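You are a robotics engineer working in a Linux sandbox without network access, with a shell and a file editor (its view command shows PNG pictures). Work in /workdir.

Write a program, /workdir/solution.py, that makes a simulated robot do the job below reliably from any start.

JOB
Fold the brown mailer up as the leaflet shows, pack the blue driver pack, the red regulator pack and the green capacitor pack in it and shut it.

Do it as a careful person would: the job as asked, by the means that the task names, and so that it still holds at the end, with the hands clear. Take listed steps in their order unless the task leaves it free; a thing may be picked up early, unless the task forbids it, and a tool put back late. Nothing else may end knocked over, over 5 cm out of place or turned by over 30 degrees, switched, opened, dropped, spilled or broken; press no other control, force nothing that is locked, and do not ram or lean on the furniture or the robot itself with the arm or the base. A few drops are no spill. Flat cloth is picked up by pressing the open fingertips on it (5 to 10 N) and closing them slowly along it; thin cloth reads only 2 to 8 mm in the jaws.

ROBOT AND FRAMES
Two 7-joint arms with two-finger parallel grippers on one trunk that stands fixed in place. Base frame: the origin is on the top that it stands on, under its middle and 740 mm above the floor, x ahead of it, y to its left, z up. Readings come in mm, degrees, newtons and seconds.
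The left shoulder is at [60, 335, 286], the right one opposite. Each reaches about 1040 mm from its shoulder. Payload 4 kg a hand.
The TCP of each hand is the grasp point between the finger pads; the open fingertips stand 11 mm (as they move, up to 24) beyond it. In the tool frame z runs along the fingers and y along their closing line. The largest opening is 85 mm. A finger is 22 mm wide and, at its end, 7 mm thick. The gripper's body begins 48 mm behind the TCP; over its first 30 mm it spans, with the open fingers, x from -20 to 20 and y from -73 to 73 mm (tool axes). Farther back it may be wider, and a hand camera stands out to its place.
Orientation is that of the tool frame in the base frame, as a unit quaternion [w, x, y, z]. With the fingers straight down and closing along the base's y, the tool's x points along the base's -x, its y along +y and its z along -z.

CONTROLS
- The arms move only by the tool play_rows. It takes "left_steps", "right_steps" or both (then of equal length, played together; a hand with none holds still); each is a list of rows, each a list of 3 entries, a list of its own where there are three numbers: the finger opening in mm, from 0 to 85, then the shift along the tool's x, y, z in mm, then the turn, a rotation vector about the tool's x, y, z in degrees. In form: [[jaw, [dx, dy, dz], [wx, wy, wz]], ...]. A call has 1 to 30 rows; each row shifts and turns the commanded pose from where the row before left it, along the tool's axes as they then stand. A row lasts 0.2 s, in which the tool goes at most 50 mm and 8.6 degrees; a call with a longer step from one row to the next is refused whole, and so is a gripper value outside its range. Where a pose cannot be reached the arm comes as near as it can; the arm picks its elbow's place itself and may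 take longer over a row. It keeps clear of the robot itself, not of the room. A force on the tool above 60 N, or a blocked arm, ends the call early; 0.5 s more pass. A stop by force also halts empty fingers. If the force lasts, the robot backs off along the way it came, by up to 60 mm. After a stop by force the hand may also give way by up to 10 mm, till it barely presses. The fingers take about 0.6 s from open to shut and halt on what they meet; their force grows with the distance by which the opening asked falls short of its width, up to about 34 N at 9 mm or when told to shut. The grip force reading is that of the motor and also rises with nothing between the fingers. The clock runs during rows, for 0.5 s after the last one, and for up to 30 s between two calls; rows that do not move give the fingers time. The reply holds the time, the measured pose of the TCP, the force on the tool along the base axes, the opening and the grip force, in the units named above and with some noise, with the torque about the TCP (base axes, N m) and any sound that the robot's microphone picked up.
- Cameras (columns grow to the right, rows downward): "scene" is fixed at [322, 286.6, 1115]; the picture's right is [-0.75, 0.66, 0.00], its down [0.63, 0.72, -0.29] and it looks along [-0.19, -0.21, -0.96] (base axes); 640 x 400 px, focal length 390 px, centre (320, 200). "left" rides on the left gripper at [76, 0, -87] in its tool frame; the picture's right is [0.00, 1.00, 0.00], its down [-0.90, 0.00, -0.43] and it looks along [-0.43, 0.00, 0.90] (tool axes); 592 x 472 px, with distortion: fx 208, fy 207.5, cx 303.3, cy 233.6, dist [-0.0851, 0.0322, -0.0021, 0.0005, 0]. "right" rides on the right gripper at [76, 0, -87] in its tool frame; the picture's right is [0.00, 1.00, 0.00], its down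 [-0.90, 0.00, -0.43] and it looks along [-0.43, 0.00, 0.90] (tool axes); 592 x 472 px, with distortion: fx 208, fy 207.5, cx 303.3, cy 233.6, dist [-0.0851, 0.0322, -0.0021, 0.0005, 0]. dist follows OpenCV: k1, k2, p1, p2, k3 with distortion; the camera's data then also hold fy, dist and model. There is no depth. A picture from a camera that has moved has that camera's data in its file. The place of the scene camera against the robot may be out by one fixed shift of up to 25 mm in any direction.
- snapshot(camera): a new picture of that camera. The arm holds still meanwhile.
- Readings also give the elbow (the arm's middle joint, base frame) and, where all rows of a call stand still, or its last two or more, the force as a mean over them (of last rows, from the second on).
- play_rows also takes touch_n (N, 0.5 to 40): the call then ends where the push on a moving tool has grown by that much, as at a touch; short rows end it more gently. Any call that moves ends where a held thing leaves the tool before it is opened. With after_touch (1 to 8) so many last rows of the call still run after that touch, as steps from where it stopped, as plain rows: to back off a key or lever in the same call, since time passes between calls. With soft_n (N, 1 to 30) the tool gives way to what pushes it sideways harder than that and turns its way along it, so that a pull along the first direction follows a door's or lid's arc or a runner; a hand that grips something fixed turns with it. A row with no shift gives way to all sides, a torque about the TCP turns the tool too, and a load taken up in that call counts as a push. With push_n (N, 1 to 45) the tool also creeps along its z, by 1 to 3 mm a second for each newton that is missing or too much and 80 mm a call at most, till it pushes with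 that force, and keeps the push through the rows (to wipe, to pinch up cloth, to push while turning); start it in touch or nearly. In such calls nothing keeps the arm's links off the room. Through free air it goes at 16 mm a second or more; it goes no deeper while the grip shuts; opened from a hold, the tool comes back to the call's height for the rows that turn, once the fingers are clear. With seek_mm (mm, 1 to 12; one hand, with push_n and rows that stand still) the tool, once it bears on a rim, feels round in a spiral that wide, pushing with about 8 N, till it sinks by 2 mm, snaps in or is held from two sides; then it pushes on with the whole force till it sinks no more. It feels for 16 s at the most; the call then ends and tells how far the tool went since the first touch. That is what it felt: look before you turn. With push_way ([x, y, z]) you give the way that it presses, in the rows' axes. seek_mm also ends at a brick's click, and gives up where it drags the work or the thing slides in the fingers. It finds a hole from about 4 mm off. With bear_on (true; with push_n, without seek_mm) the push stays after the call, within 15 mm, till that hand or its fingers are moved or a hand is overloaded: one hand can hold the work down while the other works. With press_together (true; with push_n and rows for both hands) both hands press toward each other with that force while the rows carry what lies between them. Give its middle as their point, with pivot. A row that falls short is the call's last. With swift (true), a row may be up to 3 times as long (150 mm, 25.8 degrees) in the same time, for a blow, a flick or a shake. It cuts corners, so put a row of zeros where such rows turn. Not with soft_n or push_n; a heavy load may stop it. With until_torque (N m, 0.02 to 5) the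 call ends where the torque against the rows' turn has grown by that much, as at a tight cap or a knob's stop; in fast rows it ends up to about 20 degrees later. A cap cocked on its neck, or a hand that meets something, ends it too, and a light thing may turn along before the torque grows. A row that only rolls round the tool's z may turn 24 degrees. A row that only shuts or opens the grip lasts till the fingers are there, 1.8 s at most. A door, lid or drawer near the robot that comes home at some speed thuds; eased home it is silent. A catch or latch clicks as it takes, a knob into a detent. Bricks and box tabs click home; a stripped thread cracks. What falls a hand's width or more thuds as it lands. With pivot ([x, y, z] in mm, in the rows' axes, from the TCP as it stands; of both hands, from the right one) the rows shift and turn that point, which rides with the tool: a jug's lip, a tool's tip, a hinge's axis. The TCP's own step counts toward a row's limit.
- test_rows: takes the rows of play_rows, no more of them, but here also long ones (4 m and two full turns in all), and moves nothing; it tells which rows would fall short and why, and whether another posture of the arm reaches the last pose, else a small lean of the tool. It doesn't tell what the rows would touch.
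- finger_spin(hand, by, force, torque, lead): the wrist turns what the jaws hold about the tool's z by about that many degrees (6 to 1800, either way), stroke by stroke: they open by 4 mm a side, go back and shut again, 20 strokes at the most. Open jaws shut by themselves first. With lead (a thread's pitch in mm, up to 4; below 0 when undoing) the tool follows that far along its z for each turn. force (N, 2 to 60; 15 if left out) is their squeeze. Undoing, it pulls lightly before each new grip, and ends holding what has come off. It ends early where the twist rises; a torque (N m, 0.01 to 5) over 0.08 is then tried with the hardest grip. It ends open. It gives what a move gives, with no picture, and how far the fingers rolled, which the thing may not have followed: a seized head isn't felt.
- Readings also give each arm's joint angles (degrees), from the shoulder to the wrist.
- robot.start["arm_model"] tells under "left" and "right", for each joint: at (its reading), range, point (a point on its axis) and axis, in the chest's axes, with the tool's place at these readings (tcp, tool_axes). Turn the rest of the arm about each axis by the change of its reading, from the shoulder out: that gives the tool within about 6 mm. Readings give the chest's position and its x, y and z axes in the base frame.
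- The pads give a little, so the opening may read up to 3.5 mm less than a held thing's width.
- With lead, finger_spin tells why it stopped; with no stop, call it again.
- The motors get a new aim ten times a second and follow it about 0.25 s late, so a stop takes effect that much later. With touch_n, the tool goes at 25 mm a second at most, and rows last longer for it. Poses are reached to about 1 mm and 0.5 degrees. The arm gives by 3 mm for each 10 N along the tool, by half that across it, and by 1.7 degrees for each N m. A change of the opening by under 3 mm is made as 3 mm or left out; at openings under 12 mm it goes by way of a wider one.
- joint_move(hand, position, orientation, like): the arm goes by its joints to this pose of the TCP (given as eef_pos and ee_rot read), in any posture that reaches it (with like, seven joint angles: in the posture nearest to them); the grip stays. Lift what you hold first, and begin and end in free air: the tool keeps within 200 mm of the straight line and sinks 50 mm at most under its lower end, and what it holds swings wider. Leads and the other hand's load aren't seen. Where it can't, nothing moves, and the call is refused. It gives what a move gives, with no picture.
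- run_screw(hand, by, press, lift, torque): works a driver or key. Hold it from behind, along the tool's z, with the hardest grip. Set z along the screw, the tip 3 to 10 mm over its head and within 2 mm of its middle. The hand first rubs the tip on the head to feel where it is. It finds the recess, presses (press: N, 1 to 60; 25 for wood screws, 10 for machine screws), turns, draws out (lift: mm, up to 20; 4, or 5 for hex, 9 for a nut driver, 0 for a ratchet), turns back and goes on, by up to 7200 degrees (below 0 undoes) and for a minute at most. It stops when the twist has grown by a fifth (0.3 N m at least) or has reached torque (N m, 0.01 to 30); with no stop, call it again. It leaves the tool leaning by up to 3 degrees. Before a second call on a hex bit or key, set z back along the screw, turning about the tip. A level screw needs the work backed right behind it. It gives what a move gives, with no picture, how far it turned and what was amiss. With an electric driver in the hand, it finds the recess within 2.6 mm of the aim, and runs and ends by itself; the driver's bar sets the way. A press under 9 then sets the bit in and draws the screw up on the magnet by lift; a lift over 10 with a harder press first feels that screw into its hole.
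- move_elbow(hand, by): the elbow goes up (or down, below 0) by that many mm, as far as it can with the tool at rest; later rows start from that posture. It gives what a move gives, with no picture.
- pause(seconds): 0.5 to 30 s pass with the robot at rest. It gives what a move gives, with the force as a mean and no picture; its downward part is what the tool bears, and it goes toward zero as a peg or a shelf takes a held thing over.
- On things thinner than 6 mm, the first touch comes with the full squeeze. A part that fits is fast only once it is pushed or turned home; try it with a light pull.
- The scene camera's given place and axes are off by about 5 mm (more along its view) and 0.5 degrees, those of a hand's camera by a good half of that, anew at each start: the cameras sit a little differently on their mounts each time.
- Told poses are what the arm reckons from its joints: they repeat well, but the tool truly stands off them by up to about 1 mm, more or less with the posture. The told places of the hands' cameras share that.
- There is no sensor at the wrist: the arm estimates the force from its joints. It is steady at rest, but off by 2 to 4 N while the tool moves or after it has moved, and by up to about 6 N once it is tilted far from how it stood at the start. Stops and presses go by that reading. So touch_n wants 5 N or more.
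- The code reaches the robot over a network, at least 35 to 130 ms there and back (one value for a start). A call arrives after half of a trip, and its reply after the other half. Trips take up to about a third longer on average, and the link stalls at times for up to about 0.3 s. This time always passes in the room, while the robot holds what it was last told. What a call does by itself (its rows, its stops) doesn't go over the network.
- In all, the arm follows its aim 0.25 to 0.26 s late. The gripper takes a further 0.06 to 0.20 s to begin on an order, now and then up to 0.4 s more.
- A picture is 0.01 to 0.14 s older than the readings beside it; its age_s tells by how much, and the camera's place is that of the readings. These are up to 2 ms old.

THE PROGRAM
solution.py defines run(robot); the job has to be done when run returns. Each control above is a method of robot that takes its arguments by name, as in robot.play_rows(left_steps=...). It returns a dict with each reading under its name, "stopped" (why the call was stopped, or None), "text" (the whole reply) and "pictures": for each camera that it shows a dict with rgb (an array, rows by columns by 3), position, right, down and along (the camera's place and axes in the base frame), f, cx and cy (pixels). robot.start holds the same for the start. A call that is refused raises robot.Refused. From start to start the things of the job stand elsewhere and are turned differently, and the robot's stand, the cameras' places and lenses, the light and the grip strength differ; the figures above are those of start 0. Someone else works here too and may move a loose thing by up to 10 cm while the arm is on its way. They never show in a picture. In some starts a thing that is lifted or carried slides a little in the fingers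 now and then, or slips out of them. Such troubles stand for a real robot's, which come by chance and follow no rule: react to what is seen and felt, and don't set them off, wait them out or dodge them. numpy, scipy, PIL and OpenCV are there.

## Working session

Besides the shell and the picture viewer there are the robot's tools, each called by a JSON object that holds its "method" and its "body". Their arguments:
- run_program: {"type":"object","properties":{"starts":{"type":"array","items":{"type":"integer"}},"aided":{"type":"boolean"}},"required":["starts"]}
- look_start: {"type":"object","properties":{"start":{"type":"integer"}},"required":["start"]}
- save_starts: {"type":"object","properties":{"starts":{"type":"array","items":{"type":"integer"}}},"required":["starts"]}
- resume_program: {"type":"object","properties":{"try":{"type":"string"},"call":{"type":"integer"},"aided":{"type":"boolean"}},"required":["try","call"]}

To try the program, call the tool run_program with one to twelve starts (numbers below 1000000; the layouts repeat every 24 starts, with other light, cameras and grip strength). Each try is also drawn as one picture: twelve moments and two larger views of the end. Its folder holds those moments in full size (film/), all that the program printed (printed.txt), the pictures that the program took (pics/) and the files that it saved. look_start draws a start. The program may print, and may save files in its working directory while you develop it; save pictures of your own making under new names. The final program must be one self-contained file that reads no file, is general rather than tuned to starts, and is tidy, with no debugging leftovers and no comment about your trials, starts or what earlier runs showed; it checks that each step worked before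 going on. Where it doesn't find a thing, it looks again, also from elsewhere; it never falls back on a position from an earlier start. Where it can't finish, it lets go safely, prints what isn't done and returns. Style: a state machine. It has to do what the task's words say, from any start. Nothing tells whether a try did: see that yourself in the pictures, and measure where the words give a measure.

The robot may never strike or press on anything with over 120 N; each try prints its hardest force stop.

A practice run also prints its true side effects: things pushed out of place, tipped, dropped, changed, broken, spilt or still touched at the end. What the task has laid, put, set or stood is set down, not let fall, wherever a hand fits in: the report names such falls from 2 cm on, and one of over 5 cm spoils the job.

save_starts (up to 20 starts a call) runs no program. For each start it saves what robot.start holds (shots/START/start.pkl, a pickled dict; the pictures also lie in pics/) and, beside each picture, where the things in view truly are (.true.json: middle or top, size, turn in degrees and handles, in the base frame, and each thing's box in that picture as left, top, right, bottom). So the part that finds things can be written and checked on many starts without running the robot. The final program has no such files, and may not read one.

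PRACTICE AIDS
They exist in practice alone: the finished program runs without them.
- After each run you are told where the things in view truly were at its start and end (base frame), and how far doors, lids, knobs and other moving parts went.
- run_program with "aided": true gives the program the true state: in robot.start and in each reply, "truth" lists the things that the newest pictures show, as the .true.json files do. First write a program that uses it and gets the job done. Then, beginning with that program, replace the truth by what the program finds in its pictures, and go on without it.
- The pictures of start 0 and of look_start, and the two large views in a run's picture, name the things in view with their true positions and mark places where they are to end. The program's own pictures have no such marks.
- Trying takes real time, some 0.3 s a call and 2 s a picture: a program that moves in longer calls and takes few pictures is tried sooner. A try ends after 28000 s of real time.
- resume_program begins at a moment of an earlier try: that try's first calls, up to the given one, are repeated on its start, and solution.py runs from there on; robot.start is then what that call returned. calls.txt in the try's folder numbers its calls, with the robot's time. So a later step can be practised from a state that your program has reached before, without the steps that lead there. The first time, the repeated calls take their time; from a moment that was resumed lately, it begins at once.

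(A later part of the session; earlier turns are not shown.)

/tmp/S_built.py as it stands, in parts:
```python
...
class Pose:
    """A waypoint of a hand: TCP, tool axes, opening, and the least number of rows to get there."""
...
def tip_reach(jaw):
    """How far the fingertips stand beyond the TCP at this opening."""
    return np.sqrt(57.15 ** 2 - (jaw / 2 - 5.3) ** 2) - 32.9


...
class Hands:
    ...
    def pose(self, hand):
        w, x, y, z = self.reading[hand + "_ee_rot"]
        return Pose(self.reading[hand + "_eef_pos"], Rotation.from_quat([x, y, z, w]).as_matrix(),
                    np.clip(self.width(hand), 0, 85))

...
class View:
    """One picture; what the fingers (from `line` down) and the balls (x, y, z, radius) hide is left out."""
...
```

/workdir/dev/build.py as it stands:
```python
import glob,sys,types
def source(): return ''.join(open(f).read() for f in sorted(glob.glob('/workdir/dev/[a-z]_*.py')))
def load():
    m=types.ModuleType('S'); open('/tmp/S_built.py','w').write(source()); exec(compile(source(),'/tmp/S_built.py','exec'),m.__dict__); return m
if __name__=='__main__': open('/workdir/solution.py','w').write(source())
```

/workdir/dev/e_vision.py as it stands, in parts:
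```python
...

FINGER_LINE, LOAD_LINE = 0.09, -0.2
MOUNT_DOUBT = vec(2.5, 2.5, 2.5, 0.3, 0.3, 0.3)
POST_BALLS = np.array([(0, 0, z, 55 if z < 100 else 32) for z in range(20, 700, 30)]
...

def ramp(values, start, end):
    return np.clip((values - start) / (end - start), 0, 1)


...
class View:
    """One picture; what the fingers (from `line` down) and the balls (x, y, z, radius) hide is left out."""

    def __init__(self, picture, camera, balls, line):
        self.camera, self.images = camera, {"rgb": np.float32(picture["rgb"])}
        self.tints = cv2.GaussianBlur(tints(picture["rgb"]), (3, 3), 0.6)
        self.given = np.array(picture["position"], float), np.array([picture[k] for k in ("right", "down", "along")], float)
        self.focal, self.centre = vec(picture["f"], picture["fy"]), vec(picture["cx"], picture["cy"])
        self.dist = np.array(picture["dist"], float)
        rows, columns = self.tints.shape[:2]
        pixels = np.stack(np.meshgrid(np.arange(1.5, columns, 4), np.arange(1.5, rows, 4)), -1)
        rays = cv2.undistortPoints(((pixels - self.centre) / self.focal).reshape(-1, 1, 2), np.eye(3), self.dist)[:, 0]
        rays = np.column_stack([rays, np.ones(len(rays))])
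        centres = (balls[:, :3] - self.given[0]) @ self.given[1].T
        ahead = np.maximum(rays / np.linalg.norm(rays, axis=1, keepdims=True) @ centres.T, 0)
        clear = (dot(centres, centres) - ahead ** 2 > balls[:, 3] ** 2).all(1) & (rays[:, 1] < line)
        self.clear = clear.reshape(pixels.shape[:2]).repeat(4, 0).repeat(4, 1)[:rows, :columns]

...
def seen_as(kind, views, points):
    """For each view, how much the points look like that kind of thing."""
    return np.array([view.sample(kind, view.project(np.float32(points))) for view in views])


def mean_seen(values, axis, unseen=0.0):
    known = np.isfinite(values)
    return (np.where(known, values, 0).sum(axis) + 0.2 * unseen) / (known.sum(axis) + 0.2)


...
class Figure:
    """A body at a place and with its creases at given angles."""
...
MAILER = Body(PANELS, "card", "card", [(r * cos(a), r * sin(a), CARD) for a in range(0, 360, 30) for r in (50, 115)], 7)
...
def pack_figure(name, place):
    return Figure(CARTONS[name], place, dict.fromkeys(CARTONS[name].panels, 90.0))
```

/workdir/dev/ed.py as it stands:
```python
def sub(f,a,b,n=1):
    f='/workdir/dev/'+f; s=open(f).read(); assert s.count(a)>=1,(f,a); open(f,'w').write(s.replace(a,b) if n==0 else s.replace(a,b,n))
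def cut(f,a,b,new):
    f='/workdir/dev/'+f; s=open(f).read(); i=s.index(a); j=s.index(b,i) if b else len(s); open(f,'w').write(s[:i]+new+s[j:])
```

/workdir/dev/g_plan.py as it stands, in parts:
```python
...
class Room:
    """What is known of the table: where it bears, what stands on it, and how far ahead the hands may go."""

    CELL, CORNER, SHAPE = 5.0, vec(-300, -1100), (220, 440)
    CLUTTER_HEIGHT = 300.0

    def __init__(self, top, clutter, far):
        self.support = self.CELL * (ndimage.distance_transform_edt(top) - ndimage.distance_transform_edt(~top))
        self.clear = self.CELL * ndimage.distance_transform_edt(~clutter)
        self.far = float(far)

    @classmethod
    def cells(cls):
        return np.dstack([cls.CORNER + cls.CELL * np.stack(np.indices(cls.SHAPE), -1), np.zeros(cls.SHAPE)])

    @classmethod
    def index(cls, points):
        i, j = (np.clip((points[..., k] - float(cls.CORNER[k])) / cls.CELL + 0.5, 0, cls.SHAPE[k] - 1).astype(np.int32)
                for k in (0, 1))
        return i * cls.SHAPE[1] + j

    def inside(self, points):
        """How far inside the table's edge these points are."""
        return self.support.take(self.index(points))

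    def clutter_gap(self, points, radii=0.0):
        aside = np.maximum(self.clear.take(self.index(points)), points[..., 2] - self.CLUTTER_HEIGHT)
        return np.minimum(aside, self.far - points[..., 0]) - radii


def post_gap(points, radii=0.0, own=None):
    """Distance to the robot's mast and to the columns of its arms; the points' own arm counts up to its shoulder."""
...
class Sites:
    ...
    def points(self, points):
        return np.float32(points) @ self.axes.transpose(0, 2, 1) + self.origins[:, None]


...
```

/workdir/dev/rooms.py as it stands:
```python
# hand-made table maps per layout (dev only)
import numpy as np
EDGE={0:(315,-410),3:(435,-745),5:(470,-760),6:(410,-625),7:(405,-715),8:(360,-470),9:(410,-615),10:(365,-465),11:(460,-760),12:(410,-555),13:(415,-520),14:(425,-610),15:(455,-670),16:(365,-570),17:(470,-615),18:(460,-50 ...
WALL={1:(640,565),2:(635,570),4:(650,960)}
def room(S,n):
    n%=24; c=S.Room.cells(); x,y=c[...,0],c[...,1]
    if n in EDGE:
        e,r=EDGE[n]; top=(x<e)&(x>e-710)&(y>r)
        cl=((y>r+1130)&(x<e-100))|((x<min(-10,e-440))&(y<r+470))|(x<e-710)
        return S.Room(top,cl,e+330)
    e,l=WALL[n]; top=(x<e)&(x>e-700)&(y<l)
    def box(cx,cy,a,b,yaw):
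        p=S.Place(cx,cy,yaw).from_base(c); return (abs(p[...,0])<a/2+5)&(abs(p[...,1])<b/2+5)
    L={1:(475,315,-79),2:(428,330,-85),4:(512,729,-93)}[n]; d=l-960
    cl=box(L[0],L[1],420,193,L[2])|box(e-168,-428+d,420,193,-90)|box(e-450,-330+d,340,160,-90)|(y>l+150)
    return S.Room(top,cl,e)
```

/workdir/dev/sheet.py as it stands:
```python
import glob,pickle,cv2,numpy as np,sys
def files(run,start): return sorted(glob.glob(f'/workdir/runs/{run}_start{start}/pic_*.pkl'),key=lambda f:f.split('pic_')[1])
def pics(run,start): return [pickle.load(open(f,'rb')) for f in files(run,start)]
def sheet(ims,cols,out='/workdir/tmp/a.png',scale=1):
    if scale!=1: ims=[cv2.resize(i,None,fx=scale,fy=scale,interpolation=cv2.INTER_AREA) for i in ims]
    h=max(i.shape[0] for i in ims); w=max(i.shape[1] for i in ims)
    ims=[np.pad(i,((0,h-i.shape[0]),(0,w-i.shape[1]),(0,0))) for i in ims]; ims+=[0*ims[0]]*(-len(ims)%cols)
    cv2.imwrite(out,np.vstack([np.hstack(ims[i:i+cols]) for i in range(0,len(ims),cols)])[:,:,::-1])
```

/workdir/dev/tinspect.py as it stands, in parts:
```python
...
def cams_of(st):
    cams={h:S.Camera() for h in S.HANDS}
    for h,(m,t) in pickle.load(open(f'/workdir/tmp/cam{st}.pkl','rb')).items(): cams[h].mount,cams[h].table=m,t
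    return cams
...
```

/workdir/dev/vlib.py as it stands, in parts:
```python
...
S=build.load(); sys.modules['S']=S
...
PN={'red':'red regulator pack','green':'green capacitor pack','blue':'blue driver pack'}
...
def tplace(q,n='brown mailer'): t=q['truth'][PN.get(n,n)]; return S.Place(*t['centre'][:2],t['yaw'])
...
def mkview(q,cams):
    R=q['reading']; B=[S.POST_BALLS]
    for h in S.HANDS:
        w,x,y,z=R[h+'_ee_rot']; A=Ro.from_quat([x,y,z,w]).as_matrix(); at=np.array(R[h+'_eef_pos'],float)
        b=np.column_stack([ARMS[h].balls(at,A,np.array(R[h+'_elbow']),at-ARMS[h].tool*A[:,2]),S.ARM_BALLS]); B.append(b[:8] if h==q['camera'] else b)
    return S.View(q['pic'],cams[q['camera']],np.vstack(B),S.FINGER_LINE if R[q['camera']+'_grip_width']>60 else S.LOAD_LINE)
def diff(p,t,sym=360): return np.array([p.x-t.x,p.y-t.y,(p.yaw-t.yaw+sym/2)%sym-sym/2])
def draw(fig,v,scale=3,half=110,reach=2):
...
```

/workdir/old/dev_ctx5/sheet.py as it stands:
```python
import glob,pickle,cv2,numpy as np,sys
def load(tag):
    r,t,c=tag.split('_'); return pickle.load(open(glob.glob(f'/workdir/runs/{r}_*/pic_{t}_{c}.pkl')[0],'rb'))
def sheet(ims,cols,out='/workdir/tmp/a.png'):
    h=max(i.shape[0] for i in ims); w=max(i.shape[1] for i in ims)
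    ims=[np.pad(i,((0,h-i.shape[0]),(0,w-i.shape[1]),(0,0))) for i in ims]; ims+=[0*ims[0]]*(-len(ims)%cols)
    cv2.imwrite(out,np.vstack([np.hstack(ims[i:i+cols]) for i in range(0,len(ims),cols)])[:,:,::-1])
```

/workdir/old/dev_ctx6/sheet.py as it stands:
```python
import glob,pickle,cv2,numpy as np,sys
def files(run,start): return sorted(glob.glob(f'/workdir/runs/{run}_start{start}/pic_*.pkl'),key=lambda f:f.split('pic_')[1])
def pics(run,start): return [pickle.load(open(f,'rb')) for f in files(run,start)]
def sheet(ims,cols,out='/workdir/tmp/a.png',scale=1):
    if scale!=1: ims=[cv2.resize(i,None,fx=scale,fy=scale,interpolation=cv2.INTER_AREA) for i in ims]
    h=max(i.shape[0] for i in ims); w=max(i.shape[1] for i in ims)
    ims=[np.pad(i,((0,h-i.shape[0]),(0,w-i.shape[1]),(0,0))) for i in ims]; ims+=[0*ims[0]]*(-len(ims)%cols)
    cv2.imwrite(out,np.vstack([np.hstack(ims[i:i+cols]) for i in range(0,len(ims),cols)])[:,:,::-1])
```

View /workdir/tmp/a.png

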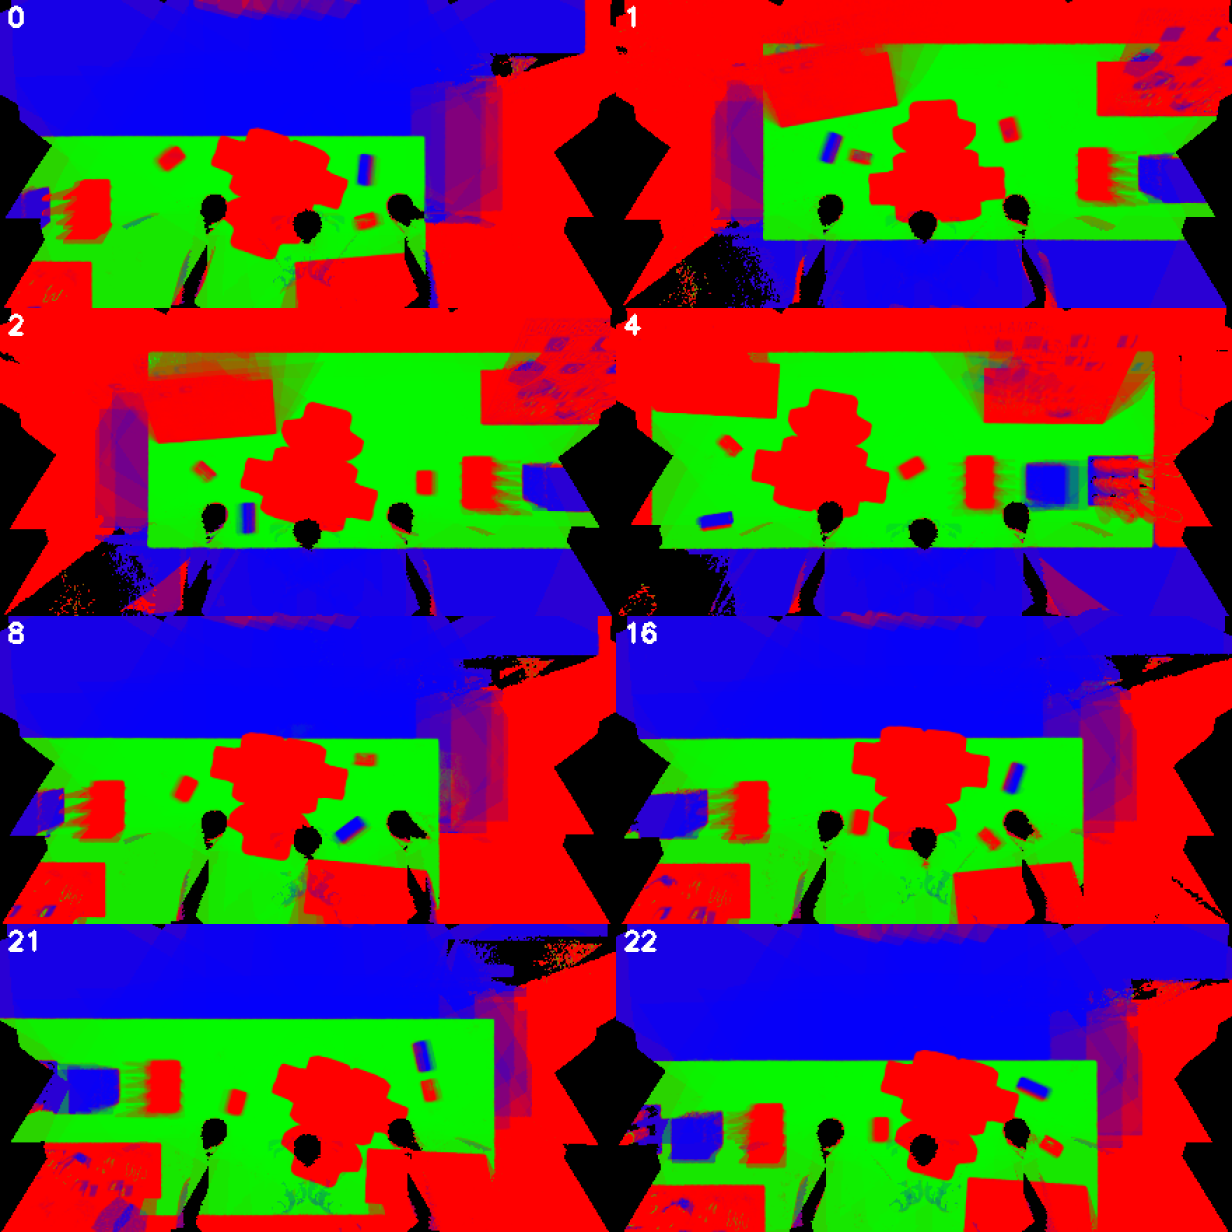

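```bash
cd /workdir; cat > tmp/t.py <<'E'
from vlib import *
from tinspect import cams_of
ims=[]
def finger_balls(jaw):
    return np.array([(0,s*(jaw/2+y),z+S.tip_reach(jaw)-11,r) for s in(1,-1) for y,z,r in((4,2,16),(5,-12,17),(12,-30,24))]+[(0,y,-65,31) for y in(-55,-28,0,28,55)])
for run,st in(('044',0),('044',8),('044',16),('046',8),('044',4),('044',21)):
    P=pics(run,st)
    for i,q in enumerate(P):
        if q['tag'][0]=='pack':
          for q in (q,P[i+1]) if i+1<len(P) and P[i+1]['tag']=='see' and len(ims)<6 else (q,):
            R=q['reading']; h=q['camera']; w,x,y,z=R[h+'_ee_rot']; A=Ro.from_quat([x,y,z,w]).as_matrix(); at=np.array(R[h+'_eef_pos'],float)
            b=finger_balls(R[h+'_grip_width']); b[:,:3]=b[:,:3]@A.T+at
            v=S.View(q['pic'],cams_of(st)[h],b,9)
            im=q['pic']['rgb'].copy(); e=cv2.morphologyEx(np.uint8(v.clear),cv2.MORPH_GRADIENT,np.ones((3,3)))>0; im[e]=(255,0,255)
            cv2.putText(im,'%d %s %d g%d'%(st,q['tag'],q['t'],R[h+'_grip_width']),(5,18),0,0.6,(255,255,0),2); ims.append(im)
print(len(ims)); sheet(ims[:9],3,scale=0.7)
E
dev/py tmp/t.py
```

```text
14
```

View /workdir/tmp/a.png

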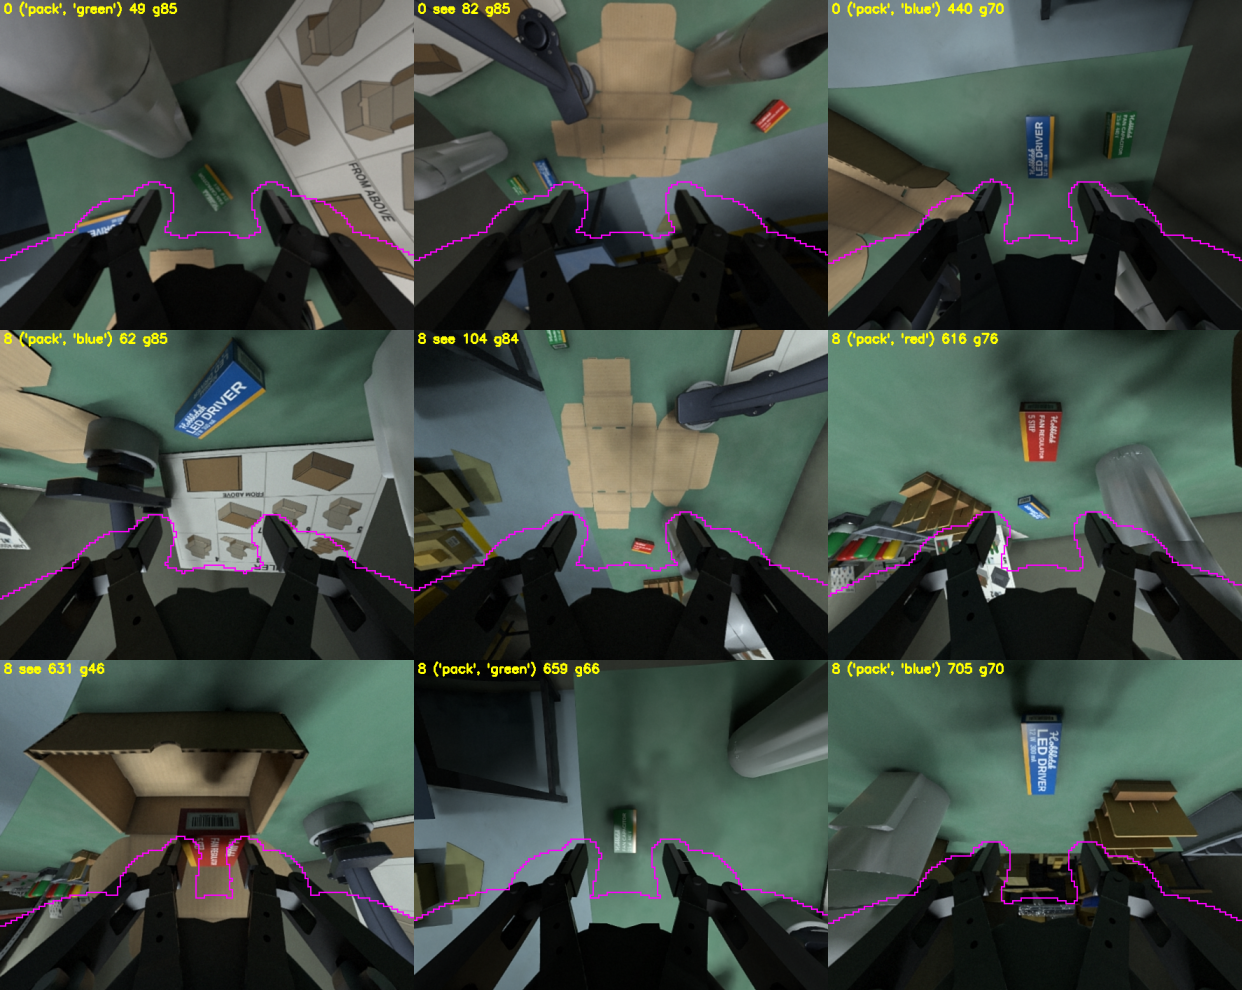

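```bash
cd /workdir; mkdir -p old/dev_ctx7 && cp dev/*.py old/dev_ctx7/; python3 - <<'E'
import sys; sys.path.insert(0,'dev')
from ed import *
sub('e_vision.py','FINGER_LINE, LOAD_LINE = 0.09, -0.2\n','')
sub('e_vision.py','''def ramp(values''','''def gripper_balls(pose, laden):
    """Balls (x, y, z, radius) that cover a hand's fingers, and its load."""
    fingers = [(0, side * (pose.jaw / 2 + y), tip_reach(pose.jaw) - z, radius)
               for side in (1, -1) for y, z, radius in ((4, 9, 16), (5, 23, 17), (12, 41, 24))]
    balls = np.array(fingers + [(0, y, -65, 31) for y in range(-56, 57, 28)] + [(0, 0, 12, 56)] * laden)
    return np.column_stack([pose.at + balls[:, :3] @ pose.axes.T, balls[:, 3]])


def ramp(values''')
sub('e_vision.py','''"""One picture; what the fingers (from `line` down) and the balls (x, y, z, radius) hide is left out."""

    def __init__(self, picture, camera, balls, line):''','''"""One picture; what the balls (x, y, z, radius) hide is left out."""

    def __init__(self, picture, camera, balls):''')
sub('e_vision.py',''' > balls[:, 3] ** 2).all(1) & (rays[:, 1] < line)''',''' > balls[:, 3] ** 2).all(1)''')
sub('vlib.py','''B.append(b[:8] if h==q['camera'] else b)
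    return S.View(q['pic'],cams[q['camera']],np.vstack(B),S.FINGER_LINE if R[q['camera']+'_grip_width']>60 else S.LOAD_LINE)''','''B.append(b[:8] if h==q['camera'] else b)
        B.append(S.gripper_balls(S.Pose(at,A,np.clip(R[h+'_grip_width'],0,85)),bool(20<R[h+'_grip_width']<60)))
    return S.View(q['pic'],cams[q['camera']],np.vstack(B))''')
sub('g_plan.py','''    @classmethod
    def cells(cls):''','''    @classmethod
    def mapped(cls, views, figures):
        """The table as the views show it. Whatever is not table, floor, robot or one of the figures is clutter."""
        cells = cls.cells()
        table, floor = (mean_seen(seen_as(kind, views, cells), 0, np.nan) for kind in ("table", "floor"))
        bare = ndimage.binary_opening(table > 0.3, iterations=4)
        top = cv2.fillConvexPoly(np.zeros(cls.SHAPE, np.uint8), cv2.convexHull(np.argwhere(bare)[:, ::-1]), 1) > 0
        spared = post_gap(cells) < 40
        for figure in figures:
            spared |= cKDTree(figure.points[:, :2]).query(cells[..., :2])[0] < (65 if figure.body is MAILER else 25)
        clutter = ndimage.binary_opening(~spared & ~(np.where(top, table, floor) > 0.3), np.ones((13, 13)))
        edge = cells[top, 0].max()
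        walled = clutter[np.abs(cells[..., 0] - edge - 100) < cls.CELL].mean() > 0.7
        return cls(top, clutter, edge if walled else edge + 330)

    @classmethod
    def cells(cls):''')
E
cat > dev/troom.py <<'E'
from vlib import *
from tinspect import cams_of
import rooms
ims=[]
for st in (0,1,2,4,8,16,21,22):
    P=pics('044',st)[:16]; cams=cams_of(st); V=[mkview(q,cams) for q in P]; t0=time.time()
    F=[S.Figure(S.MAILER,tplace(P[-1]),{})]+[S.pack_figure(n,tplace(P[-1],n)) for n in PN]
    R=S.Room.mapped(V,F); H=rooms.room(S,st); print(st,R.far,H.far,time.time()-t0)
    pickle.dump(R.__dict__,open(f'/workdir/tmp/room{st}.pkl','wb'))
    im=np.dstack([R.clear==0,(R.support>0)*0.6,(H.clear==0)*0.7]); 
    im=np.uint8(np.clip(im,0,1)*255)[::-1,::-1].copy()
    cv2.putText(im,str(st),(5,18),0,0.6,(255,255,255),2)
    ims.append(im)
sheet(ims,2,scale=1.2)
E
python3 - <<'E'
import sys; sys.path.insert(0,'/workdir/dev')
from ed import *
sub('g_plan.py','mean_seen(seen_as(kind, views, cells), 0, np.nan)','mean_seen(seen_as(kind, views, cells), 0)')
E
dev/py dev/troom.py
```

```text
0 640.0 645.0 0.38651561737060547
1 640.0 640.0 0.41416454315185547
2 635.0 635.0 0.4285008907318115
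4 640.0 650.0 0.4104578495025635
8 690.0 690.0 0.3911619186401367
16 690.0 695.0 0.4125711917877197
21 790.0 845.0 0.40755510330200195
22 640.0 645.0 0.39963579177856445
```

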